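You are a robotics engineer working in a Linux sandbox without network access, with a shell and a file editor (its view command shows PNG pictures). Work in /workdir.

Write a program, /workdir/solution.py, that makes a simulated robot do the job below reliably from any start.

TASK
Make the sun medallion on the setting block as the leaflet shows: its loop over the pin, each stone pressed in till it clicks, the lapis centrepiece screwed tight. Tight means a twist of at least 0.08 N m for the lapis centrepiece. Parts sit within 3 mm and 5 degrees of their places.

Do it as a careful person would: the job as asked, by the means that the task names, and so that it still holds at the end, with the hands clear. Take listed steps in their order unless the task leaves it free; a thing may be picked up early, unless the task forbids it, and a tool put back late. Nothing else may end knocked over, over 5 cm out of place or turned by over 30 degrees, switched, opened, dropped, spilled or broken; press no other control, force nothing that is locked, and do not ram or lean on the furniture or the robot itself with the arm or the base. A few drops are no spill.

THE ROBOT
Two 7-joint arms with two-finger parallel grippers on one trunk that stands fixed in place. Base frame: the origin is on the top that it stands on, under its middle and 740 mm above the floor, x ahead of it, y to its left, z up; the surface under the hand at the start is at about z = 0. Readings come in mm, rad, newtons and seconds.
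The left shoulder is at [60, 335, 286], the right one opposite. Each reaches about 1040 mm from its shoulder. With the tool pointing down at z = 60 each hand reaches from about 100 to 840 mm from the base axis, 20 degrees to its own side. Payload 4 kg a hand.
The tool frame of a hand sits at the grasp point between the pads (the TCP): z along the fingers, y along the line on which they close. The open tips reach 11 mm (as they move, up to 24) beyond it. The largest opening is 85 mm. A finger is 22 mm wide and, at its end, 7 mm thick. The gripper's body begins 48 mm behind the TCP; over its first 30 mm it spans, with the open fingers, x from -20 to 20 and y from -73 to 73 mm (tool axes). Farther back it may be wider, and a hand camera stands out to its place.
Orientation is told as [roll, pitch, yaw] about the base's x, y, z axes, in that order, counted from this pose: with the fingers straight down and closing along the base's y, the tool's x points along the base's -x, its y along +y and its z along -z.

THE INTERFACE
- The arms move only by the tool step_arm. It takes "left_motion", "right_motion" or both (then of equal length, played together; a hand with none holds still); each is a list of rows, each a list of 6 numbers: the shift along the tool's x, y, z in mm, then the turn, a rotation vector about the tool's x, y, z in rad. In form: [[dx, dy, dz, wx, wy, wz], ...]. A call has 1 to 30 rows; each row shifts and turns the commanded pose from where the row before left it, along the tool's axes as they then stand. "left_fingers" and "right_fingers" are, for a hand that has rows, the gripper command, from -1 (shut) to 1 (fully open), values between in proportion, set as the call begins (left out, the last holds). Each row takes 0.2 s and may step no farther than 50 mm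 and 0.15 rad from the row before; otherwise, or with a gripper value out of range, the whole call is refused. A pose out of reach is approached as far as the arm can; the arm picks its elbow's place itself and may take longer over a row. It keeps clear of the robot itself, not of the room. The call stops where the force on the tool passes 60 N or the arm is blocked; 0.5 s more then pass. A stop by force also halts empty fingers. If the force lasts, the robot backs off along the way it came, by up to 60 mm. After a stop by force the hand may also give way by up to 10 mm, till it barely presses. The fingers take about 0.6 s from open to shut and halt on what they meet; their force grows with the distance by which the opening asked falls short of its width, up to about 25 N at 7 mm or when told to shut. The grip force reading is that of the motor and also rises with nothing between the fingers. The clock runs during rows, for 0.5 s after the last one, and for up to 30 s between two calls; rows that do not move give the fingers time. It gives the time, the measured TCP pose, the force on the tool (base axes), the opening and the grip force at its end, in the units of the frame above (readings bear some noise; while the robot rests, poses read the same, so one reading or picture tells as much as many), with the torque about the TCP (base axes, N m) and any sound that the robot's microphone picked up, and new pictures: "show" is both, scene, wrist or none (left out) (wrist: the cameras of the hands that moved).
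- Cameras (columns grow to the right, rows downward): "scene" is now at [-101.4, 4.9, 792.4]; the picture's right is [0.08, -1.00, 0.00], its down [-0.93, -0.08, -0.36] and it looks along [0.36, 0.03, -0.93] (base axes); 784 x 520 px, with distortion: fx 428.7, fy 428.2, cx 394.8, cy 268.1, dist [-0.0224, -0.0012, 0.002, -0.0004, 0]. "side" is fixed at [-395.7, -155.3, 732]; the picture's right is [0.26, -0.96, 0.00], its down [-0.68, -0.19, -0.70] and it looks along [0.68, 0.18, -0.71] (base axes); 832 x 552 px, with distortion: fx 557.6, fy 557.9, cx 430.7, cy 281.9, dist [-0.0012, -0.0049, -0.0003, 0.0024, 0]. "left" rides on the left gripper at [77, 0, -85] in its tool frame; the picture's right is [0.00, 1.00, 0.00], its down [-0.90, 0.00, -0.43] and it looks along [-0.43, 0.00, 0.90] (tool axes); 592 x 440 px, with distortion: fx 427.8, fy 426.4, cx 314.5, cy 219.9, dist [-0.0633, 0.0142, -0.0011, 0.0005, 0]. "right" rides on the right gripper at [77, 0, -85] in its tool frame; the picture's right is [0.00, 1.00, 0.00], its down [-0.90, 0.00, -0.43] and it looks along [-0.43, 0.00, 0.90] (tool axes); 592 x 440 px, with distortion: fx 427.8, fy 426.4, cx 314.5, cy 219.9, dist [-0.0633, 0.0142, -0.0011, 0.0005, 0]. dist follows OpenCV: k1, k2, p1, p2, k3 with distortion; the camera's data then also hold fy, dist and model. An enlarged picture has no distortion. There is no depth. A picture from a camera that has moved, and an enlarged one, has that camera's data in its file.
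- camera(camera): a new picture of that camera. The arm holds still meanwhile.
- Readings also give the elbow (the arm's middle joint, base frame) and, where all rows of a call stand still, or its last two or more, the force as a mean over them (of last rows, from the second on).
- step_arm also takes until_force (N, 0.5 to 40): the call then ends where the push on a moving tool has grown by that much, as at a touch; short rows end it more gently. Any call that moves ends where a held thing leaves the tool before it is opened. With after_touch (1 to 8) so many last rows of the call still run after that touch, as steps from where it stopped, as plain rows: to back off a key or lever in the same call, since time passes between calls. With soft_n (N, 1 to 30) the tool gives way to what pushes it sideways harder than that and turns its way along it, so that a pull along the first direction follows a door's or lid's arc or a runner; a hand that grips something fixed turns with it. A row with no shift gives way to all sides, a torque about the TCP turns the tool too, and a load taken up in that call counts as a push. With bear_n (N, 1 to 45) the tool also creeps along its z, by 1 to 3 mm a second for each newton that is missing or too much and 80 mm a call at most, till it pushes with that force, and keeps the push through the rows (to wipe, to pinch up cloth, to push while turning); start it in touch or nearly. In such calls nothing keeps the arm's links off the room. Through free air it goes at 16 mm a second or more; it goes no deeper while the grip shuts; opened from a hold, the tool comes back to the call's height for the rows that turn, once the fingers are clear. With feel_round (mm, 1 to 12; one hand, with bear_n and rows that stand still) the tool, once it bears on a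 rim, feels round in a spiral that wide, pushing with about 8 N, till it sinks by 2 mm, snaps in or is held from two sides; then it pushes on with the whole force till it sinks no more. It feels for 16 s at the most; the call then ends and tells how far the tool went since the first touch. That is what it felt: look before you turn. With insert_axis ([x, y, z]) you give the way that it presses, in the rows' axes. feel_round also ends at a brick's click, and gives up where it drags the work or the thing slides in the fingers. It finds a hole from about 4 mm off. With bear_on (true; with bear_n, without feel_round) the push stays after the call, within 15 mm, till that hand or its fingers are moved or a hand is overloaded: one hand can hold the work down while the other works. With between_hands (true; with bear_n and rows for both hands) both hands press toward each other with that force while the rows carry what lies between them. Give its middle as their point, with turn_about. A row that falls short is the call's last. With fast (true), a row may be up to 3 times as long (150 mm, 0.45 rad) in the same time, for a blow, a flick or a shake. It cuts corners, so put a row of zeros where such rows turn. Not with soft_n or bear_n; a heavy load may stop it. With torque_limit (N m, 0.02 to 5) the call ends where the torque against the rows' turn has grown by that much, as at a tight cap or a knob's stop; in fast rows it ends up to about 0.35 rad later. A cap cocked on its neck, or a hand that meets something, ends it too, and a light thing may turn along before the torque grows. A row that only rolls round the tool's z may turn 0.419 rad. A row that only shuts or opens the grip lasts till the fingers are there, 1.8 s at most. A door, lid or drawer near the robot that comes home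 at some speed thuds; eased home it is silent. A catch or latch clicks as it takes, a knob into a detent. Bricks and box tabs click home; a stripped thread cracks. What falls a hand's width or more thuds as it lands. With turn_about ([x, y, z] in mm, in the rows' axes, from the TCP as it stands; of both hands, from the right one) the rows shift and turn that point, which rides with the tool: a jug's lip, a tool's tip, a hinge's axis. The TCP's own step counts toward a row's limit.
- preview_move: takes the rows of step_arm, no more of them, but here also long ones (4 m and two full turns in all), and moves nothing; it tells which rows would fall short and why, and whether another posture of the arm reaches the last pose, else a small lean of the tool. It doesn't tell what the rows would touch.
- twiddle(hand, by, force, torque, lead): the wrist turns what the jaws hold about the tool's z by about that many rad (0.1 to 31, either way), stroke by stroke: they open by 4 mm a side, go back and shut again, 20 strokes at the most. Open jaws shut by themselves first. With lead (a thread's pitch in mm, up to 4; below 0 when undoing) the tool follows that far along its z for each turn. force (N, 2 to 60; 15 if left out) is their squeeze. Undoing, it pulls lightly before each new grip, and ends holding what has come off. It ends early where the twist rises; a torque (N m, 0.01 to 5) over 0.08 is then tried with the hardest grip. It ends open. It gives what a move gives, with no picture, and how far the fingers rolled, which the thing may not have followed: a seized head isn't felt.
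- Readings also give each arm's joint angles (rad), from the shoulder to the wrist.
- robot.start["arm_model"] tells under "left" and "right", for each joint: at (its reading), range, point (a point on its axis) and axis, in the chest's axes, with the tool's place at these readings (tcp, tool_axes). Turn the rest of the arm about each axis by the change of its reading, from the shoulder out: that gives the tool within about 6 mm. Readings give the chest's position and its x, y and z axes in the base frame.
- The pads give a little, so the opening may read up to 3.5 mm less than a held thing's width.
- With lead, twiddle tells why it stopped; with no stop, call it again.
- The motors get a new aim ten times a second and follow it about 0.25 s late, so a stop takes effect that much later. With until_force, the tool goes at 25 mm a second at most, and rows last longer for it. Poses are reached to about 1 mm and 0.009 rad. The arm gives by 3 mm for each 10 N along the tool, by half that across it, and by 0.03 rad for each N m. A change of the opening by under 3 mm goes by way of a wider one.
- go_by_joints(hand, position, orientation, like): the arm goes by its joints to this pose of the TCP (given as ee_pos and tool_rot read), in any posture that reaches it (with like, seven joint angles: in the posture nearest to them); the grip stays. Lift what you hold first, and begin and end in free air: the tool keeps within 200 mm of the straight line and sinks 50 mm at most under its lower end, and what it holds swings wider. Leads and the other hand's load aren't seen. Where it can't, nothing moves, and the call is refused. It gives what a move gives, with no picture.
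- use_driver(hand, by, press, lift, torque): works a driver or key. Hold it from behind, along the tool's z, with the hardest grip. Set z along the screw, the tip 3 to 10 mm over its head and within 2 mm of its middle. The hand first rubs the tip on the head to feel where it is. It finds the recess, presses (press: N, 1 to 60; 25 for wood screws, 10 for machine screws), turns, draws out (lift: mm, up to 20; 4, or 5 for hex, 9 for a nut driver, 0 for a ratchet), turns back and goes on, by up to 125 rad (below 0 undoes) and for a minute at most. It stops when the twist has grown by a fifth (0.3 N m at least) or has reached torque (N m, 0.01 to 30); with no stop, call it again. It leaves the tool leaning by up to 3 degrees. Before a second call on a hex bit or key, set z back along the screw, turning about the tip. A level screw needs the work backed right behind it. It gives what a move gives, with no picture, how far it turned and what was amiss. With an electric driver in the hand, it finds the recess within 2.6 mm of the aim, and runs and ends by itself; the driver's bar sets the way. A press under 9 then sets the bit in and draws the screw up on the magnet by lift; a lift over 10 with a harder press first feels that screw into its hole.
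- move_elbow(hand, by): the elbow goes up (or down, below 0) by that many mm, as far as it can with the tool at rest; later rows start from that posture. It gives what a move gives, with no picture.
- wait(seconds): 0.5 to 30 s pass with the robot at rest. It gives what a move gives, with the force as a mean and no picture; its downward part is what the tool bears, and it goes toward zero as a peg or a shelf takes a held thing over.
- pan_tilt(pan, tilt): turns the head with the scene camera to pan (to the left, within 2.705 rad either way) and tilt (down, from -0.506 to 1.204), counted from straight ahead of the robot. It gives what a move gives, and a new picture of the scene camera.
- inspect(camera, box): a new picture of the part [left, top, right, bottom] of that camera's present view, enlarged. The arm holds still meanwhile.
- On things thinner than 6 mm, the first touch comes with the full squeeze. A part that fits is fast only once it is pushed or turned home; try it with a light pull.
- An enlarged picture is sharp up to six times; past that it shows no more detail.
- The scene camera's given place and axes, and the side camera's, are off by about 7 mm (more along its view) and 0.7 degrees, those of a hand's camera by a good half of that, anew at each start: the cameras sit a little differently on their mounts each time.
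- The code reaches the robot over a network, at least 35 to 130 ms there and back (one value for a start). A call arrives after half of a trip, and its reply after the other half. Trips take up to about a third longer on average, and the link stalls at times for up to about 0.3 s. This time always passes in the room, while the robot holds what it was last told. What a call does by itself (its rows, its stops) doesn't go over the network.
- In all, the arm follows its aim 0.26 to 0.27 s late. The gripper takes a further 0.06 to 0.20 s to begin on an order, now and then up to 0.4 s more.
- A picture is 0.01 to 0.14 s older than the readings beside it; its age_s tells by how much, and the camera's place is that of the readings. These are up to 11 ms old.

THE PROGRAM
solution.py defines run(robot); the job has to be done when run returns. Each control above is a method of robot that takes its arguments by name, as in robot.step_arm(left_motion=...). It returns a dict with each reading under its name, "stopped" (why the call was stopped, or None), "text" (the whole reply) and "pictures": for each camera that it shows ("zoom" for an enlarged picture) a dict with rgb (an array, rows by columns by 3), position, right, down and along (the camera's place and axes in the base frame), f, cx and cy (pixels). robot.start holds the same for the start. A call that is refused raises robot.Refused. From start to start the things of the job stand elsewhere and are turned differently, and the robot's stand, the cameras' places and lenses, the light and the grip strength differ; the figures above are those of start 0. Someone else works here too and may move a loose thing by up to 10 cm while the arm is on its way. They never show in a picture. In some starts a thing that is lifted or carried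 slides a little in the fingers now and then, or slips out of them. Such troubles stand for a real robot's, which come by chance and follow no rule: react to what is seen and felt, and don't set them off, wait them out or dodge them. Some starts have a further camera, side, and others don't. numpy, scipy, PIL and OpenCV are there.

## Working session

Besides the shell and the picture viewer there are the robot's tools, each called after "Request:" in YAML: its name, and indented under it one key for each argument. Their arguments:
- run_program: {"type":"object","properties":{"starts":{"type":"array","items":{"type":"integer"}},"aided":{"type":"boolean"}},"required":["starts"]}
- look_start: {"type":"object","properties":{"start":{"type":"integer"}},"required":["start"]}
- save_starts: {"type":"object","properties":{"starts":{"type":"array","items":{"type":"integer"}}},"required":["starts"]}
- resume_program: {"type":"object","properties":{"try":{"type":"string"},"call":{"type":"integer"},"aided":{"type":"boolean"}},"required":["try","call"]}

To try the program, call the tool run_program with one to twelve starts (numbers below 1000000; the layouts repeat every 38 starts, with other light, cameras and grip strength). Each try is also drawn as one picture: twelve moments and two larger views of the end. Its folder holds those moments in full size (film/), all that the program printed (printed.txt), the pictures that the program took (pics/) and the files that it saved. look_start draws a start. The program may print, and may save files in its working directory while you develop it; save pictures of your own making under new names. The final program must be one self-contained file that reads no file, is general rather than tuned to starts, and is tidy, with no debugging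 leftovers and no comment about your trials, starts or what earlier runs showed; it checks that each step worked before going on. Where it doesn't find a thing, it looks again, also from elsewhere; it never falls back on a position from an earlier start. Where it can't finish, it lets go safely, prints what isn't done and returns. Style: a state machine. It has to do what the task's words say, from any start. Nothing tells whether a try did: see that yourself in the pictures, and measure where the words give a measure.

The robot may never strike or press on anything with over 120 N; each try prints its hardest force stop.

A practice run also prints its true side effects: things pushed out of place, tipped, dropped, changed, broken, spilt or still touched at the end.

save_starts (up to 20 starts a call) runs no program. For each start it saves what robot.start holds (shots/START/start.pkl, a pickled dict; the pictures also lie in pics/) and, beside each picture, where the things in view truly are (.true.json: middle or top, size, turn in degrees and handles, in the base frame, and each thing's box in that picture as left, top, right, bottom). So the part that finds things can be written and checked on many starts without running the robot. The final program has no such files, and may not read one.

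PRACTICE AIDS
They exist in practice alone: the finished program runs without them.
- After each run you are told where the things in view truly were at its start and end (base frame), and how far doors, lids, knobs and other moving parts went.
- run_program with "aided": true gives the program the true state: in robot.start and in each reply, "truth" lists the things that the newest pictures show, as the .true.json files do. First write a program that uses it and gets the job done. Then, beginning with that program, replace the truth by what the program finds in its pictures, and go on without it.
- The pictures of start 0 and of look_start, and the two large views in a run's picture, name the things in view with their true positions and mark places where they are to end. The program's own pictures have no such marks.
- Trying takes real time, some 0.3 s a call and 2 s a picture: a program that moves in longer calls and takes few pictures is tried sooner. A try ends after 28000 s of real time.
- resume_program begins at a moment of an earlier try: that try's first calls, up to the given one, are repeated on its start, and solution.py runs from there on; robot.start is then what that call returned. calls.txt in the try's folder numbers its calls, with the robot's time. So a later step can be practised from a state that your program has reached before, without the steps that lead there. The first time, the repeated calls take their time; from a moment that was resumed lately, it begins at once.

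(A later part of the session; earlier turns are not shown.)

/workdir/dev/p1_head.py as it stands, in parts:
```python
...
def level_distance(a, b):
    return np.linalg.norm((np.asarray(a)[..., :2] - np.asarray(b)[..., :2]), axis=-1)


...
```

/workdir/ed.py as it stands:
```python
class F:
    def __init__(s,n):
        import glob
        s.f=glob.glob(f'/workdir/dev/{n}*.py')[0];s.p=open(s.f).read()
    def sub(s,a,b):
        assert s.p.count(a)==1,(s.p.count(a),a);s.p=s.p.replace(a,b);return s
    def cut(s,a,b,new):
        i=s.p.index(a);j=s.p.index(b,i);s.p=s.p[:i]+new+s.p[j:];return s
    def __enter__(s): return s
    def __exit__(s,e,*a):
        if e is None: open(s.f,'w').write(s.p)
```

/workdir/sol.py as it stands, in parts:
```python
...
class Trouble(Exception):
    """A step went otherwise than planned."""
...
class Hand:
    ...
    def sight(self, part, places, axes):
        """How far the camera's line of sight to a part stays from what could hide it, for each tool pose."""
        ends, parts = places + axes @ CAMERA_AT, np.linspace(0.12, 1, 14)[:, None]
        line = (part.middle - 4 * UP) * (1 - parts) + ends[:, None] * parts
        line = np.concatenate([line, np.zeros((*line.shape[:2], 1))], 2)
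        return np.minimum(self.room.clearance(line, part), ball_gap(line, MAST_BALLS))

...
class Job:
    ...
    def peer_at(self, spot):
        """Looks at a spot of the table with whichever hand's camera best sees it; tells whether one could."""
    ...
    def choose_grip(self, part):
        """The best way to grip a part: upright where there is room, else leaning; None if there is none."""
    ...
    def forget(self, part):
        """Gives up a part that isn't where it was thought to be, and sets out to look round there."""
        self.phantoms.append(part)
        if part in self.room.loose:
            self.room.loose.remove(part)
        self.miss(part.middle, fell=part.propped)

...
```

```bash
cd /workdir && cat > /tmp/e.py <<'EOF'
from ed import F
with F('p6') as f:
    f.sub('''    def choose_grip(self, part):
        """The best way to grip a part: upright where there is room, else leaning; None if there is none."""
''','''    def choose_grip(self, part, reluctance=0.0):
        """The best way to grip a part: upright where there is room, else leaning; None if there is none.

        A grip that the hand isn't yet turned for needs more clearance, by the reluctance.
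        """
''')
    f.sub("if room[i] > need and sight[i] > 6 and not failures and not shallow:","if room[i] > need + reluctance * (not stays[i]) and sight[i] > 6 and not failures and not shallow:")
    f.sub('''        for _ in range(5):
            grip, before, sightings = self.choose_grip(part), part.middle, part.sightings
            if grip is None:
                if part.doubt > 3 and not part.propped and self.peer_at(part.place) and part in self.room.loose:
                    if self.choose_grip(part) is not None:
                        continue
                self.forget(part)
                raise Trouble(f"there is no room to grip the {part.kind}")
            self.hand = hand = grip.hand
''','''        grip = self.choose_grip(part)
        for looks in range(5):
            if grip is None and part.doubt > 3 and not part.propped and self.peer_at(part.place) and part in self.room.loose:
                grip = self.choose_grip(part)
            if grip is None:
                self.forget(part)
                raise Trouble(f"there is no room to grip the {part.kind}")
            self.hand = hand = grip.hand
            before, sightings = part.middle, part.sightings
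''')
    f.sub('''            again = self.choose_grip(part)
            if again and again.hand is hand and np.allclose(again.axes, grip.axes) and level_distance(part.middle, before) < 20:
                self.part, self.grip = part, again
                return self.grasp
''','''            axes, grip = grip.axes, self.choose_grip(part, float(looks))
            if grip and grip.hand is hand and np.allclose(grip.axes, axes) and level_distance(part.middle, before) < 20:
                self.part, self.grip = part, grip
                return self.grasp
''')
EOF
python3 /tmp/e.py && python3 mk.py dev && cat dev/p1_head.py dev/p4_body.py && grep -n choose_grip dev/spy.py
```

```text
"""Assembles the sun medallion: plate on the setting block, eight stones, lapis centrepiece.

Lengths are in mm and angles in rad, in the robot's base frame unless said otherwise.
"""
from functools import cached_property, partial

import cv2
import numpy as np
from scipy.ndimage import binary_fill_holes, map_coordinates
from scipy.optimize import least_squares
from scipy.sparse.csgraph import dijkstra
from scipy.spatial.transform import Rotation

# ---------------------------------------------------------------------------- the parts

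BLOCK_TOP, BLOCK_RADIUS, BLOCK_UNDERSIDE = 46.0, 71.1, 28.0
PEDESTAL_RADIUS, FOOT_HALF, FOOT_TOP = 53.0, 60.0, 7.5
PIN_TOP = BLOCK_TOP + 8.4
PINS = ((62.0, 0.0), (52.5, np.radians(101.25)), (52.5, np.radians(-101.25)))  # radius, bearing; loop pin first

PLATE_RADIUS, PLATE_REACH, PLATE_EDGE = 49.5, 69.5, 2.6
LONG_RAY, SHORT_RAY = (68.45, 5.6, 0.5), (61.45, 5.7, 0.5)  # tip radius, half widths at r = 47 and at the tip
LOOP_AT, LOOP_OUTER, LOOP_INNER = 62.0, 7.3, 4.1
SEAT_CIRCLE, SEAT_FLOOR, SEAT_RIM = 36.4, 3.0, 7.3
HUB_TOP, STUD_TOP, THREAD_START = 13.0, 20.0, 18.5

# A gem's profile as (radius, height); the fourth point is where its colour begins above the metal base.
STONE_PROFILE = np.array([(7.3, 0), (8, 1), (8, 4.6), (7.75, 4.6), (7.75, 11.2), (7.2, 12.6), (5.9, 13.6), (3.5, 14.6), (0, 15)])
LAPIS_PROFILE = np.array([(13.6, 0), (13.9, 1), (13.9, 9.6), (13, 9.6), (13, 14), (12, 16.2), (9.8, 17.9), (5.8, 19.4), (0, 20)])

TIGHT_TORQUE = 0.15  # N m; at least 0.08 is asked for

# The leaflet's steps in their order: the stone, and its seat's bearing from the loop in degrees.
SEATS = (("carnelian", 22.5), ("carnelian", -22.5), ("howlite", 67.5), ("howlite", -67.5),
         ("turquoise", 112.5), ("turquoise", -112.5), ("amethyst", 157.5), ("amethyst", -157.5))

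# Direction of each gem's tint against grey, as the angle of (log red/green, log blue/green) in degrees.
HUES = {"carnelian": -12, "amethyst": 58, "lapis": 106, "turquoise": 179}
BRASS_HUE = -75

LEAFLET_HALF, LEAFLET_RUN, LEAFLET_TOP, LEAFLET_DEPTH = 210.0, 134.0, 265.0, 193.0
LEAFLET_LIP = 7.0   # how far the card's foot stands out before its bright face

# The bench to which the block is screwed, in the block's axes (x toward the loop pin). A wall runs behind it,
# shelves stand at its left end and another bench, with things on it, at its right.
BENCH_FRONT, BENCH_BACK, BENCH_HALF = -485.0, 312.0, 600.0
SHELVES_FRONT, NEIGHBOUR_TOP = -170.0, 300.0

# ---------------------------------------------------------------------------- the robot

TOOL_DOWN = np.diag([-1.0, 1.0, -1.0])
UP = np.array([0.0, 0.0, 1.0])
FULL_GAP = 85.0
CAMERA_AT = np.array([77.0, 0.0, -85.0])  # a hand's camera in its tool frame, and its right, down and along
CAMERA_AXES = np.array([[0.0, 1.0, 0.0], [-0.902, 0.0, -0.432], [-0.432, 0.0, 0.902]]).T


# ---------------------------------------------------------------------------- geometry

def turn(angle):
    """Rotation about the vertical."""
    c, s = np.cos(angle), np.sin(angle)
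    return np.array([[c, -s, 0.0], [s, c, 0.0], [0.0, 0.0, 1.0]])


def rotation(vector):
    return Rotation.from_rotvec(vector).as_matrix()


def slant_to(axis):
    """The shortest rotation that takes the vertical to this axis."""
    return rotation(unit(np.cross(UP, axis)) * np.arccos(np.clip(axis[2], -1, 1)))


def wrap(angle):
    return (angle + np.pi) % (2 * np.pi) - np.pi


def radial(angle):
    """Level unit vectors at the given bearings."""
    angle = np.asarray(angle, float)
    return np.stack([np.cos(angle), np.sin(angle), np.zeros_like(angle)], -1)


def unit(vector):
    return vector / (np.linalg.norm(vector) + 1e-12)


def at_height(point, z):
    return np.array([point[0], point[1], z], float)


def level_distance(a, b):
    return np.linalg.norm((np.asarray(a)[..., :2] - np.asarray(b)[..., :2]), axis=-1)


def tool_axes(yaw, lean=0.0):
    """Axes of a tool that points down, turned by yaw and leant about the line on which it closes."""
    return turn(yaw) @ rotation([0.0, lean, 0.0]) @ TOOL_DOWN


def tip_reach(gap):
    """How far the fingertips stand beyond the TCP at this opening."""
    return float(np.interp(gap, [0, 17, 29, 51, 70, 85], [23.7, 24.1, 23.6, 20.8, 16.2, 10.8]))


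def grid(spans, step, ways):
    """Shifts along these directions, by up to the spans."""
    marks = [np.arange(-(span // step), span // step + 1) * step for span in spans]
    return np.stack(np.meshgrid(*marks), -1).reshape(-1, len(spans)) @ ways


def chain(start, end, radius, count):
    """Balls (x, y, z, radius) along a line."""
    return np.c_[np.linspace(start, end, count), np.full(count, float(radius))]


# ---------------------------------------------------------------------------- the robot's body

class Arm:
    """Kinematics of one arm, on batches of joint angles."""

    UPPER, FORE, WRIST, SIDESTEP = 420.8, 314.4, 309.5, 24.6

    def __init__(self, start, name):
        model, chest = start["arm_model"][name], np.array(start["chest position"])
        self.side = 1 if name == "left" else -1
        self.at = np.array(model["at"])
        self.low, self.high = np.array(model["range"]).T
        self.points = np.array(model["point"]) + chest
        self.lines = np.array(model["axis"]) / np.linalg.norm(model["axis"], axis=1)[:, None]
        self.tcp = np.array(model["tcp"]) + chest
        self.axes = Rotation.from_matrix(np.array(model["tool_axes"]).T).as_matrix()
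        self.shoulder = at_height(self.points[0], self.points[1, 2])

    def forward(self, joints):
        """TCP, tool axes, and each joint's point and axis."""
        joints = np.atleast_2d(joints)
        turned, moved, points, lines = np.tile(np.eye(3), (len(joints), 1, 1)), np.zeros((len(joints), 3)), [], []
        for point, line, angle in zip(self.points, self.lines, (joints - self.at).T):
            points.append(turned @ point + moved)
            lines.append(turned @ line)
            cross = np.cross(np.eye(3), line)
            angle = angle[:, None, None]
            turned = turned @ (np.eye(3) + np.sin(angle) * cross + (1 - np.cos(angle)) * (cross @ cross))
            moved = points[-1] - turned @ point
        return turned @ self.tcp + moved, turned @ self.axes, np.stack(points, 1), np.stack(lines, 1)

    def follow(self, joints, places, axes):
        """The postures nearest to these that reach the poses, and whether they do."""
        joints = np.array(joints, float, ndmin=2)
        for _ in range(10):
            tcp, now, points, lines = self.forward(joints)
            error = np.c_[(places - tcp) / 300, Rotation.from_matrix(axes @ now.transpose(0, 2, 1)).as_rotvec()]
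            if np.abs(error).max() < 5e-4:
                break
            rates = np.concatenate([np.cross(lines, tcp[:, None] - points) / 300, lines], 2)
            step = (rates @ np.linalg.solve(rates.transpose(0, 2, 1) @ rates + 1e-3 * np.eye(6), error[..., None]))[..., 0]
            joints += step * np.minimum(1, 0.4 / (np.abs(step).max(1, keepdims=True) + 1e-9))
        return joints, np.linalg.norm(error, axis=1) < 5e-3

    def reach(self, places, axes):
        """Postures for these poses with the elbow up, over the line from the shoulder to the wrist."""
        places, axes = np.atleast_2d(places), np.reshape(axes, (-1, 3, 3))
        wrist = places - self.WRIST * axes[:, :, 2] - self.shoulder
        out, span = np.hypot(wrist[:, 0], wrist[:, 1]) + 1e-6, np.clip(np.linalg.norm(wrist, axis=1), 200, 730)
        heading = np.arctan2(wrist[:, 1], wrist[:, 0]) - self.side * np.arcsin(np.minimum(self.SIDESTEP / out, 1))
        upper, fore = self.UPPER, self.FORE
        joints = np.zeros((len(places), 7))
        joints[:, 0] = -self.side * heading
        joints[:, 1] = np.arctan2(out, wrist[:, 2]) - np.arccos((upper ** 2 + span ** 2 - fore ** 2) / (2 * upper * span))
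        joints[:, 3] = np.arccos((span ** 2 - upper ** 2 - fore ** 2) / (2 * upper * fore))
        pitch = np.arctan2((axes[:, :, 2] * radial(heading)).sum(1), axes[:, 2, 2]) % (2 * np.pi)
        joints[:, 5] = pitch - joints[:, 1] - joints[:, 3]
        _, now, _, lines = self.forward(joints)
        joints[:, 6] = np.arctan2((np.cross(now[:, :, 0], axes[:, :, 0]) * lines[:, 6]).sum(1),
                                  (now[:, :, 0] * axes[:, :, 0]).sum(1))
        joints, reached = self.follow(joints, places, axes)
        joints[:, 6] = wrap(joints[:, 6])
        return joints, reached

    def slack(self, joints):
        """How far each posture stays from the nearest joint limit."""
        return np.minimum(joints - self.low, self.high - joints).min(-1)

    def link_balls(self, points):
        """Balls that cover the upper arm, forearm and wrist, for each posture's joint points."""
        balls = [(points[:, 1] + (points[:, 3] - points[:, 1]) * s, 58) for s in np.linspace(0.2, 0.8, 5)]
        balls += [(points[:, 3], 70)]
        balls += [(points[:, 3] + (points[:, 5] - points[:, 3]) * s, 46) for s in np.linspace(0.2, 0.85, 5)]
        balls += [(points[:, 5], 56)]
        return np.stack([np.c_[place, np.full(len(place), radius)] for place, radius in balls], 1)

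    def column_balls(self):
        return np.r_[chain(at_height(self.shoulder, 15), at_height(self.shoulder, 240), 52, 8), [[*self.shoulder, 72]]]


def hand_balls(gap):
    """Balls that cover the hand in its tool frame; the fingertips come first."""
    tip, half = tip_reach(gap), gap / 2
    balls = [(x, s * (half + 3.5), tip - z, 4.5) for z in (4.5, 13) for s in (-1, 1) for x in (-7, 0, 7)]
    balls += [(x, s * (half + 8), tip - 26, 9) for s in (-1, 1) for x in (-4, 4)]
    balls += [(x, s * (half + 12), tip - 43, 13) for s in (-1, 1) for x in (-4, 4)]
    balls += [(x, s * (32 + 0.27 * gap), z, 18) for s in (-1, 1) for x in (-4, 4) for z in (-42, -66)]
    balls += [(0, s * 20, -72, 24) for s in (-1, 1)]
    balls += [(0, 0, z, 41) for z in (-105, -135, -170, -205, -240, -270)]
    balls += [(81, 0, -95, 22), (62, 0, -120, 18)] + [(55, y, -150, 21) for y in (-30, 0, 30)]
    return np.array(balls, float)


def finger_hulls(gap, margin):
    """Convex bodies round the fingers, in the tool frame, as far as the hand's camera sees them."""
    tip, half = tip_reach(gap), gap / 2
    hulls = []
    for s in (-1, 1):
        pad = [(x * (11 + margin), s * y, z) for x in (-1, 1) for y, z in
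               ((half - margin, tip + margin), (half + 8 + margin, tip + margin), (half + 16 + margin, tip - 8),
                (half - margin, tip - 45), (half + 20 + margin, tip - 45))]
        link = [(x * (18 + margin), s * y, z) for x in (-1, 1) for y, z in
                ((half - margin, tip - 36), (half + 28 + margin, tip - 30), (10, -60), (78, -60))]
        hulls += [np.array(pad, float), np.array(link, float)]
    return hulls


MAST_BALLS = np.r_[[(*radial(a)[:2] * 28, 20, 24) for a in np.arange(8) * np.pi / 4], [(0, 0, 65, 34)],
                   [(x, y, 106, 16) for x in (-98, -78, -55, -30, 30, 55) for y in (-13, 13)],
                   chain([0, 0, 115], [-160, 0, 740], 18, 30), [(-150, 0, 790, 85)]]


def placed(balls, places, axes):
    """Balls of a tool frame in the base frame, for each pose."""
    centres = places[:, None] + balls[:, :3] @ axes.transpose(0, 2, 1)
    return np.concatenate([centres, np.broadcast_to(balls[:, 3:], (*centres.shape[:2], 1))], 2)


def arm_balls(arm, joints, gap):
    """Balls that cover a whole arm in one posture."""
    tcp, axes, points, _ = arm.forward(joints)
    return np.r_[arm.column_balls(), arm.link_balls(points)[0], placed(hand_balls(gap), tcp, axes)[0]]


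44:for _n in 'choose_grip misfit foot_height press_on'.split(): _tell(_n,Job)
```

```bash
cd /workdir && cat dev/p5_plan.py
```

```text
# ---------------------------------------------------------------------------- the room

class Part:
    """A part by its kind, the middle of its foot, its axes, and how far off that place may be."""

    def __init__(self, kind, place, doubt):
        self.kind, self.place, self.axes, self.doubt = kind, place, np.eye(3), doubt
        self.sightings = 1
        self.step = None        # the leaflet's step in which it was set
        self.examined = False   # whether it was seen from close by
        self.views = []         # close views of it as it lies now
        self.tipped = False     # whether it may lie otherwise than upright
        self.propped = False    # whether it lies on something else than the bench
        # Its width where it is gripped, its reach and height, and the fingertips' height over its foot in the grip.
        self.width, self.radius, self.top, self.tips = {
            "plate": (16.0, PLATE_REACH, STUD_TOP, 4.4), "lapis": (28.0, 14.0, 20.0, 2.8),
            "turquoise": (16.0, 8.0, 15.0, 6.8)}.get(kind, (16.0, 8.0, 15.0, 5.3))

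    @property
    def middle(self):
        return self.place + self.top / 2 * self.axes[:, 2]

    def depth(self, axis):
        """How far it reaches down from its middle when its axis points this way."""
        return self.top / 2 if self.kind == "plate" else rest_height(self.kind, axis)

    def lay(self, middle, axis):
        """Notes a gem's pose."""
        self.axes = turn(np.arctan2(axis[1], axis[0])) @ rotation([0.0, np.arccos(np.clip(axis[2], -1, 1)), 0.0])
        self.place, self.tipped = middle - self.top / 2 * axis, axis[2] < 0.97

    def posts(self):
        """Upright cylinders (x, y, radius, bottom, top) round it."""
        x, y, z = self.middle
        if self.kind == "plate":
            return [(x, y, radius, 0, self.place[2] + top + radius * np.hypot(*self.axes[:2, 2]))
                    for radius, top in ((8.5, self.top), (47, SEAT_RIM), (self.radius, SEAT_FLOOR))]
        spare = 2.5 if self.tipped else 0.5
        return [(x, y, self.radius + spare, 0, z + self.depth(-self.axes[:, 2]))]

    def balls(self):
        """Balls that cover it, in its own axes."""
        if self.kind != "plate":
            return np.array([[0, 0, self.top / 2, self.radius + 1]])
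        rings = np.concatenate([r * radial(np.arange(n) * 2 * np.pi / n) for r, n in ((66, 32), (48, 16), (30, 8))])
        return np.c_[rings + 3 * UP, np.full(len(rings), 4.0)]


def outside(*excesses):
    """The distance from a body, given by how far a point lies beyond each of its faces."""
    return np.linalg.norm(np.clip(excesses, 0, None), axis=0) + np.minimum(np.max(excesses, 0), 0)


class Room:
    """What is known to stand on the table, and how near a set of balls comes to it."""

    def __init__(self):
        self.leaflet = None
        self.block = None        # middle of its top
        self.block_turn = None   # bearing of the loop pin
        self.loose = []          # the parts that lie about
        self.outlines = []       # things of a gem's size that showed no gem's colour
        self.plate = None        # the plate, once it lies on the block
        self.fitted = []         # the gems that are set on it
        self.bumped = False      # whether an arm met something since the leaflet was last seen

    def on_bench_axes(self, points):
        """The coordinates of points in the block's axes; till its pins are measured, the leaflet gives its turn."""
        facing = self.leaflet.facing if self.block_turn is None else self.block_turn
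        return np.moveaxis((points - at_height(self.block, 0.0)) @ turn(facing), -1, 0)

    def on_bench(self, points):
        """Whether points lie over the bare top of the bench."""
        x, y, _ = self.on_bench_axes(points)
        return (x > BENCH_FRONT + 8) & (x < BENCH_BACK - 8) & (np.abs(y) < BENCH_HALF - 15) & (
            np.maximum(np.abs(x), np.abs(y)) > FOOT_HALF + 2)

    def posts(self, leave_out):
        """Upright cylinders (x, y, radius, bottom, top) round the block and the parts, but for one of these."""
        posts = [post for part in self.loose + self.fitted if part is not leave_out for post in part.posts()]
        if self.plate is not None and self.plate is not leave_out:
            posts += self.plate.posts()[:1]
        if self.block_turn is not None:
            posts += [(*self.block[:2], BLOCK_RADIUS + 1, BLOCK_UNDERSIDE, BLOCK_TOP), (*self.block[:2], PEDESTAL_RADIUS, 0, BLOCK_TOP)]
            posts += [(*(self.block + radius * radial(self.block_turn + bearing))[:2], 2.5, BLOCK_TOP, PIN_TOP)
                      for radius, bearing in PINS]
        else:
            posts.append((*self.block[:2], 88, 0, PIN_TOP))
        return posts

    def clearance(self, balls, leave_out=None):
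        """The least distance from each set of balls to the things, the leaflet and what stands round the bench."""
        centres, radii = balls[..., :3], balls[..., 3]
        if self.leaflet is None:
            return np.full(radii.shape[:-1], 500.0)
        x, y, z = self.on_bench_axes(centres)
        local = centres - self.leaflet.foot
        face = (z * LEAFLET_RUN - local @ self.leaflet.back * LEAFLET_TOP) / np.hypot(LEAFLET_RUN, LEAFLET_TOP)
        beside = np.abs(local @ self.leaflet.side) - LEAFLET_HALF
        gaps = [np.max([face, beside - 4, z - LEAFLET_TOP - 6], 0) - 4, BENCH_BACK - x,
                outside(BENCH_HALF - y, SHELVES_FRONT - x), outside(y + BENCH_HALF + 20, z - NEIGHBOUR_TOP),
                outside(np.abs(x) - FOOT_HALF, np.abs(y) - FOOT_HALF, z - FOOT_TOP)]
        gaps += [outside(level_distance(centres, post) - post[2], np.maximum(z - post[4], post[3] - z))
                 for post in self.posts(leave_out)]
        return (np.min(gaps, 0) - radii).min(-1)

    def hide_in(self, view):
        """Marks the leaflet and the block in a view."""
        ring = radial(np.arange(24) * np.pi / 12)
        view.hide(self.leaflet.corners(6))
        for radius, heights in ((BLOCK_RADIUS, (BLOCK_UNDERSIDE, BLOCK_TOP)), (PEDESTAL_RADIUS + 2, (0, BLOCK_UNDERSIDE))):
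            view.hide(np.concatenate([at_height(self.block, z) + radius * ring for z in heights]))
        if self.block_turn is not None:
            corners = np.sqrt(2) * (FOOT_HALF + 1) * radial(self.block_turn + np.pi / 4 + np.arange(4) * np.pi / 2)
            view.hide(np.concatenate([at_height(self.block, z) + corners for z in (0, FOOT_TOP)]))

    def take_in(self, view, middle, half, step, doubt):
        """Brings the list of loose gems up to date with what a view shows."""
        missed = [part for part in self.loose if part.kind != "plate" and not part.propped]
        plates = [part.place for part in self.loose if part.kind == "plate"]
        for kind, place in find_gems(view, middle, half, step):
            if not self.on_bench(place) or any(level_distance(place, plate) < PLATE_REACH + 3 for plate in plates):
                continue
            same = [gem for gem in missed if (gem.kind == kind or gem.tipped or kind is None)
                    and level_distance(gem.middle, place) < gem.doubt + doubt + gem.radius - 3]
            if same:
                gem = min(same, key=lambda gem: level_distance(gem.middle, place))
                missed.remove(gem)
                gem.sightings += 1
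                if doubt <= gem.doubt and kind == gem.kind or level_distance(gem.middle, place) > gem.radius + doubt:
                    gem.place, gem.doubt = gem.place + place - at_height(gem.middle, 0.0), doubt
            elif kind is not None:
                self.loose.append(Part(kind, place, doubt))
            else:
                self.outlines.append(Part(None, place, doubt))
        for gem in missed:
            around = gem.middle + (gem.radius + 6 + gem.doubt / 2) * radial(np.arange(12) * np.pi / 6)
            if doubt <= 2 * gem.doubt and view.sees(view.project(around)).all() and np.abs(around - middle)[:, :2].max() < half:
                self.loose.remove(gem)


def ball_gap(balls, others):
    """The least distance from each set of balls to the other balls."""
    squares = (balls[..., :3] ** 2).sum(-1)[..., None] + (others[:, :3] ** 2).sum(-1) - 2 * balls[..., :3] @ others[:, :3].T
    return (np.sqrt(np.maximum(squares, 0)) - others[:, 3] - balls[..., 3:]).min((-1, -2))


def likeness(postures, others):
    """For each posture, how many of the others are much the same but for the wrist's roll."""
    return (np.abs(postures[:, None] - np.reshape(others, (-1, 7)))[..., :6].max(-1) < 0.12).sum(1)


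# ---------------------------------------------------------------------------- a hand

class Trouble(Exception):
    """A step went otherwise than planned."""


class NoWay(Trouble):
    """The arm can't get to a pose."""


class Hand:
    """One arm with its gripper and camera."""

    def __init__(self, robot, name, room):
        self.robot, self.name, self.room = robot, name, room
        self.arm = Arm(robot.start, name)
        self.other = None
        self.mount, self.calibrated = np.zeros(6), False
        self.load = np.zeros((0, 4))   # balls round what it holds, in the tool frame
        self.parked = False
        self.refused = []              # postures to which the robot found no way, in the present step
        self.in_the_way = []           # where this arm was parked when the other one found no way
        self.sounds = []               # what was heard while it moved and hasn't been dealt with
        self.read(robot.start)
        self.aim, self.aim_axes = self.place, self.axes

    def read(self, reply):
        self.place = np.array(reply[self.name + "_ee_pos"])
        self.axes = Rotation.from_euler("xyz", reply[self.name + "_tool_rot"]).as_matrix() @ TOOL_DOWN
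        self.joints = np.array(reply[self.name + "_joint angles"])
        self.force = np.array(reply[self.name + "_force"])
        self.gap = reply[self.name + "_finger_gap"]
        self.stopped = reply["stopped"]
        self.fell_short = "out of reach" in reply["text"]
        self.bumped = "leant on" in reply["text"] or "blocked" in reply["text"] or np.linalg.norm(self.force) > 8
        for line in reply["text"].splitlines():
            if line.startswith("heard:"):
                self.sounds += line[6:].replace(",", " ").split()

    @property
    def holding(self):
        """Whether the fingers, told to shut, have something between them."""
        return self.gap > 4

    def heard(self, sound):
        """How often a sound was heard since the last asking."""
        count = self.sounds.count(sound)
        self.sounds = [other for other in self.sounds if other != sound]
        return count

    def balls(self):
        return arm_balls(self.arm, self.joints, self.gap)

    def room_for(self, joints, gap=None, poses=None, leave_out=None, others=None):
        """The least clearance of the arm in each posture: with its load, or without at exact poses of the tool."""
        tcp, axes, points, _ = self.arm.forward(joints)
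        if poses is not None:
            tcp, axes = poses
        shape = hand_balls(self.gap if gap is None else gap)
        hand, links = placed(np.r_[shape, self.load] if poses is None else shape, tcp, axes), self.arm.link_balls(points)
        whole = np.concatenate([hand, links], 1)
        fixed = np.r_[MAST_BALLS, self.other.arm.column_balls() if others is None else others]
        above_table = hand[:, 16:len(shape), 2] - shape[16:, 3]
        return np.min([self.room.clearance(whole, leave_out), ball_gap(whole, fixed) - 4,
                       ball_gap(hand, self.arm.column_balls()) - 4, above_table.min(1)], 0)

    def try_poses(self, places, axes, lifts, gap=None, leave_out=None, back=None):
        """Rates tool poses that are approached along the tool's z, or against back, from these distances, farthest first.

        Gives the postures at the first distance and the least clearance on the way; that is -inf if out of reach.
        """
        places, axes = np.atleast_2d(places), np.reshape(axes, (-1, 3, 3))
        back = -axes[:, :, 2] if back is None else np.broadcast_to(back, places.shape)
        first, good = self.arm.reach(places + lifts[0] * back, axes)
        good &= likeness(first, self.refused) < 2
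        joints, least = first.copy(), np.full(len(places), 500.0)
        for lift in lifts:
            good &= self.arm.slack(joints) > 0.1
            if not good.any():
                break
            poses = places[good] + lift * back[good], axes[good]
            joints[good], reached = self.arm.follow(joints[good], *poses)
            room = self.room_for(joints[good], gap, poses, leave_out)
            least[good] = np.minimum(least[good], np.where(reached, room, -np.inf))
        good &= (self.arm.slack(joints) > 0.1) & (joints[:, 3] > 0.3)
        return first, np.where(good, least, -np.inf)

    def sight(self, part, places, axes):
        """How far the camera's line of sight to a part stays from what could hide it, for each tool pose."""
        ends, parts = places + axes @ CAMERA_AT, np.linspace(0.12, 1, 14)[:, None]
        line = (part.middle - 4 * UP) * (1 - parts) + ends[:, None] * parts
        line = np.concatenate([line, np.zeros((*line.shape[:2], 1))], 2)
        return np.minimum(self.room.clearance(line, part), ball_gap(line, MAST_BALLS))

    def effort(self, joints):
        """A cost for going to these postures and working there."""
        return (np.abs(joints - self.joints).max(-1) + 4 * np.clip(0.45 - self.arm.slack(joints), 0, None)
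                + np.abs(joints[..., 2] * np.sin(joints[..., 1])) + np.abs(joints[..., 4]))

    def postures_round(self, headings, out, height):
        """Postures with the tool upright, at these headings and this distance from the shoulder."""
        places = at_height(self.arm.shoulder, height) + out * radial(headings)
        return self.arm.reach(places, np.array([tool_axes(h + np.pi) for h in headings]))[0]

    def rests(self):
        """Folded postures over the arm's own base, the usual one first, and postures with the hand behind the base."""
        folded = self.postures_round(-self.arm.side * np.array([0.25, 0.9, -0.5, 1.5, -1.2, 2.2, -2.0, 2.8]), 130, 440)
        return np.r_[folded, self.postures_round(-self.arm.side * np.array([2.7, -2.7, -2.3]), 240, 440)]

    def between(self, a, b):
        return np.linspace(a, b, int(np.abs((b - a) * [2, 2, 1, 2, 1, 1, 0.5]).max() / 0.05) + 3)

    def route(self, goal, others=None):
        """Postures that lead to the goal through free air, each joined to the last by a straight run of the joints."""
        ends = np.array([self.joints, goal])
        need = min(14.0, self.room_for(ends, others=others).min() - 2.5)

        def free(a, b):
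            way = self.between(a, b)
            tcp = self.arm.forward(way)[0]
            return tcp[:, 2].min() > min(tcp[0, 2], tcp[-1, 2]) - 25 and self.room_for(way, others=others).min() > need

        if free(*ends):
            return [goal]
        tcp, axes, _, _ = self.arm.forward(ends)
        stops = [self.arm.follow(ends, tcp + shift, axes)[0] for shift in (60 * UP, 150 * UP, 260 * UP, -70 * axes[:, :, 2])]
        headings = -self.arm.side * np.linspace(-0.6, 2.9, 11)
        stops += [self.postures_round(headings, *shape) for shape in ((130, 440), (210, 260), (300, 180), (380, 330))]
        stops = np.concatenate(stops)
        stops = np.concatenate([np.c_[stops[:, :6], np.full(len(stops), roll)] for roll in ends[:, 6]])
        stops = stops[(self.arm.slack(stops) > 0.05) & (self.room_for(stops, others=others) > need + 4)]
        nodes = np.r_[ends, stops]
        costs = np.abs(nodes[:, None] - nodes).max(-1) + 0.3 * np.abs(nodes[:, None] - nodes)[..., :6].sum(-1) + 0.4
        checked = set()
        for _ in range(400):
            before = dijkstra(costs, indices=1, return_predecessors=True)[1]
            if before[0] < 0:
                break
            path = [0]
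            while path[-1] != 1:
                path.append(before[path[-1]])
            for a, b in zip(path, path[1:]):
                if (a, b) not in checked and not free(nodes[a], nodes[b]):
                    costs[a, b] = costs[b, a] = np.inf
                    break
                checked.add((a, b))
            else:
                return list(nodes[path[1:]])
        raise NoWay(f"the {self.name} arm finds no free way")

    def call_joints(self, joints, pose=None):
        """Goes to a posture, or to the exact pose that it stands for."""
        place, axes = pose or [part[0] for part in self.arm.forward(joints)[:2]]
        angles = Rotation.from_matrix(axes @ TOOL_DOWN).as_euler("xyz")
        self.read(self.robot.go_by_joints(hand=self.name, position=place.tolist(), orientation=angles.tolist(),
                                          like=joints.tolist()))
        self.aim, self.aim_axes = (self.place, self.axes) if self.stopped else (place, axes)

    def run_joints(self, joints, pose=None, halving=True):
        """Goes to a posture; where that is refused, by way of one between. Where the arm meets something, it goes back."""
        before = self.joints
        try:
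            self.call_joints(joints, pose)
        except self.robot.Refused as refusal:
            if not halving or np.abs(joints - before).max() < 0.4:
                raise NoWay(f"the {self.name} arm can't go there: {refusal}")
            self.run_joints((before + joints) / 2, None, False)
            self.run_joints(joints, pose, False)
            return
        if self.bumped:
            self.room.bumped = True
            self.refused += [self.joints, joints]
            self.call_joints(before)
            raise NoWay(f"the {self.name} arm met something")
        if self.stopped:
            raise Trouble(f"the {self.name} arm was stopped: {self.stopped}")

    def draw_in(self):
        """Draws the hand up and toward its shoulder, which is safe before the room is known."""
        toward = unit(at_height(self.place - self.arm.shoulder, 0.0))
        self.move(at_height(self.arm.shoulder + 230 * toward, max(self.place[2], 430.0)), step=40.0)

    def park(self, clear_of=None):
        """Folds the arm away; with clear_of (balls), into a posture that leaves those free.

        Tells whether it is content: False if it is in their way and can't get to a posture that would be better.
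        """
        def gap(joints):
            if clear_of is None:
                return 45.0
            balls = arm_balls(self.arm, joints, self.gap)[9:]
            return min(45.0, ball_gap(balls, clear_of), ball_gap(balls[:6], clear_of) - 15)

        now = gap(self.joints) if self.parked else -np.inf
        if now > 25:
            return True
        rests = self.rests()
        rests[:, 6] = np.clip(self.joints[6], -2.0, 2.0)
        room = self.room_for(rests)
        rests = rests[room >= min(10.0, room.max())]
        worth = np.array([gap(rest) for rest in rests]) - 40 * likeness(rests, self.in_the_way)
        now -= 40 * likeness(self.joints[None], self.in_the_way)[0]
        free = np.flatnonzero((worth > now + 3) & (self.room_for(rests, others=self.other.balls()) > 10))
        for best in free[np.argsort(-worth[free], kind="stable")[:3]]:
            try:
                for joints in self.route(rests[best], self.other.balls()):
                    self.parked = False
                    self.run_joints(joints)
            except NoWay:
                continue
            self.parked, now = True, worth[best]
            break
        if not self.parked:
            # The robot keeps its arms apart by itself, and more exactly than the balls do.
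            for joints in self.route(rests[worth.argmax()]):
                self.run_joints(joints)
            self.parked, now = True, worth.max()
        return now > min(0.0, worth.max() - 8)

    def travel(self, place, axes, joints, reach_on=0.0):
        """Goes through free air to a pose, with the other arm out of the way, also of a further approach."""
        try:
            self.other.park()
            last = self.arm.follow(joints, place + reach_on * axes[:, 2], axes)[0][0]
            while True:
                way = self.route(joints)
                swept = np.concatenate([np.linspace(a, b, 5) for a, b in zip([self.joints] + way, way + [last])])
                swept = np.concatenate([arm_balls(self.arm, posture, self.gap)[9:] for posture in swept])
                if self.other.park(swept) or self.parked:
                    break
                self.park()
            self.parked = False
            for stop in way[:-1]:
                self.run_joints(stop)
            self.run_joints(joints, (place, axes))
        except NoWay:
            self.note_refusal(joints)
            raise

    def note_refusal(self, joints):
        self.refused.append(joints)
        self.other.in_the_way.append(self.other.joints)

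    def rows_to(self, place, axes, step):
        spin = Rotation.from_matrix(self.aim_axes.T @ axes).as_rotvec()
        count = min(28, int(max(np.linalg.norm(place - self.aim) / step, np.linalg.norm(spin) / 0.08)) + 1)
        return [[*((self.aim_axes @ rotation(spin * i / count)).T @ (place - self.aim) / count).tolist(),
                 *(spin / count).tolist()] for i in range(count)]

    def step(self, rows, gap=None, **options):
        if gap is not None:
            options[self.name + "_fingers"] = float(np.clip(2 * gap / FULL_GAP - 1, -1, 1))
        self.read(self.robot.step_arm(**{self.name + "_motion": rows}, **options))

    def move(self, place, axes=None, step=20.0, rest=0, **options):
        """Goes straight to a pose; tells whether it got there without being stopped."""
        axes = self.aim_axes if axes is None else axes
        way, joints = place - self.aim, self.joints
        self.step(self.rows_to(place, axes, step) + [[0.0] * 6] * rest, **options)
        if self.fell_short:
            self.note_refusal(joints)
        if self.stopped and "row's line" in self.stopped:
            self.aim, self.aim_axes = self.aim + way * ((self.place - self.aim) @ way) / (way @ way + 1e-9), axes
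        elif self.stopped or self.fell_short:
            self.aim, self.aim_axes = self.place, self.axes
            return False
        else:
            self.aim, self.aim_axes = place, axes
        return not self.stopped

    def go(self, place, axes=None, **options):
        """Like move, but through free air, where nothing should stop it."""
        if not self.move(place, axes, **options):
            raise Trouble(f"the {self.name} hand didn't get there: {self.stopped or 'it fell short'}")

    def lower(self, place, force):
        """Goes slowly toward a place, till it pushes with this force; tells whether it touched."""
        self.move(place, step=2.0, until_force=force)
        return bool(self.stopped)

    def settle(self):
        self.step([[0.0] * 6])

    def set_gap(self, gap):
        """Opens or shuts the fingers and waits for them."""
        self.step([[0.0] * 6] * 6, gap)

    def look(self, at=None, radius=None):
        """A picture from the hand's camera, with the robot masked; with at and radius, enlarged round that point."""
        if at is None:
            picture = self.robot.camera(camera=self.name)["pictures"][self.name]
        else:
            picture = self.robot.inspect(camera=self.name, box=self.box_round(at, radius))["pictures"]["zoom"]
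        view = View(picture, self.mount)
        for hull in finger_hulls(self.gap, 1.0 if self.calibrated else 6.0):
            view.hide(self.place + hull @ self.axes.T)
        links = self.arm.link_balls(self.arm.forward(self.joints)[2])[0]
        view.hide_balls(np.r_[MAST_BALLS, self.arm.column_balls(), links[:8], self.other.balls()] + [0, 0, 0, 5])
        return view

    def camera_for(self, place, axes):
        """The view, without its picture, that the camera would have with the tool at this pose."""
        picture = self.robot.start["pictures"][self.name]
        turned = axes @ CAMERA_AXES
        return View(dict(picture, position=place + axes @ CAMERA_AT, right=turned[:, 0], down=turned[:, 1],
                         along=turned[:, 2]), self.mount)

    def box_round(self, at, radius):
        view = self.camera_for(self.place, self.axes)
        size = np.array(view.rgb.shape[1::-1], float)
        half = size / size[1] * min(radius * view.focal[0] / np.linalg.norm(at - view.origin), size[1] / 2)
        middle = np.clip(view.project(at), half, size - half)
        return [int(round(edge)) for edge in np.r_[middle - half, middle + half]]
```

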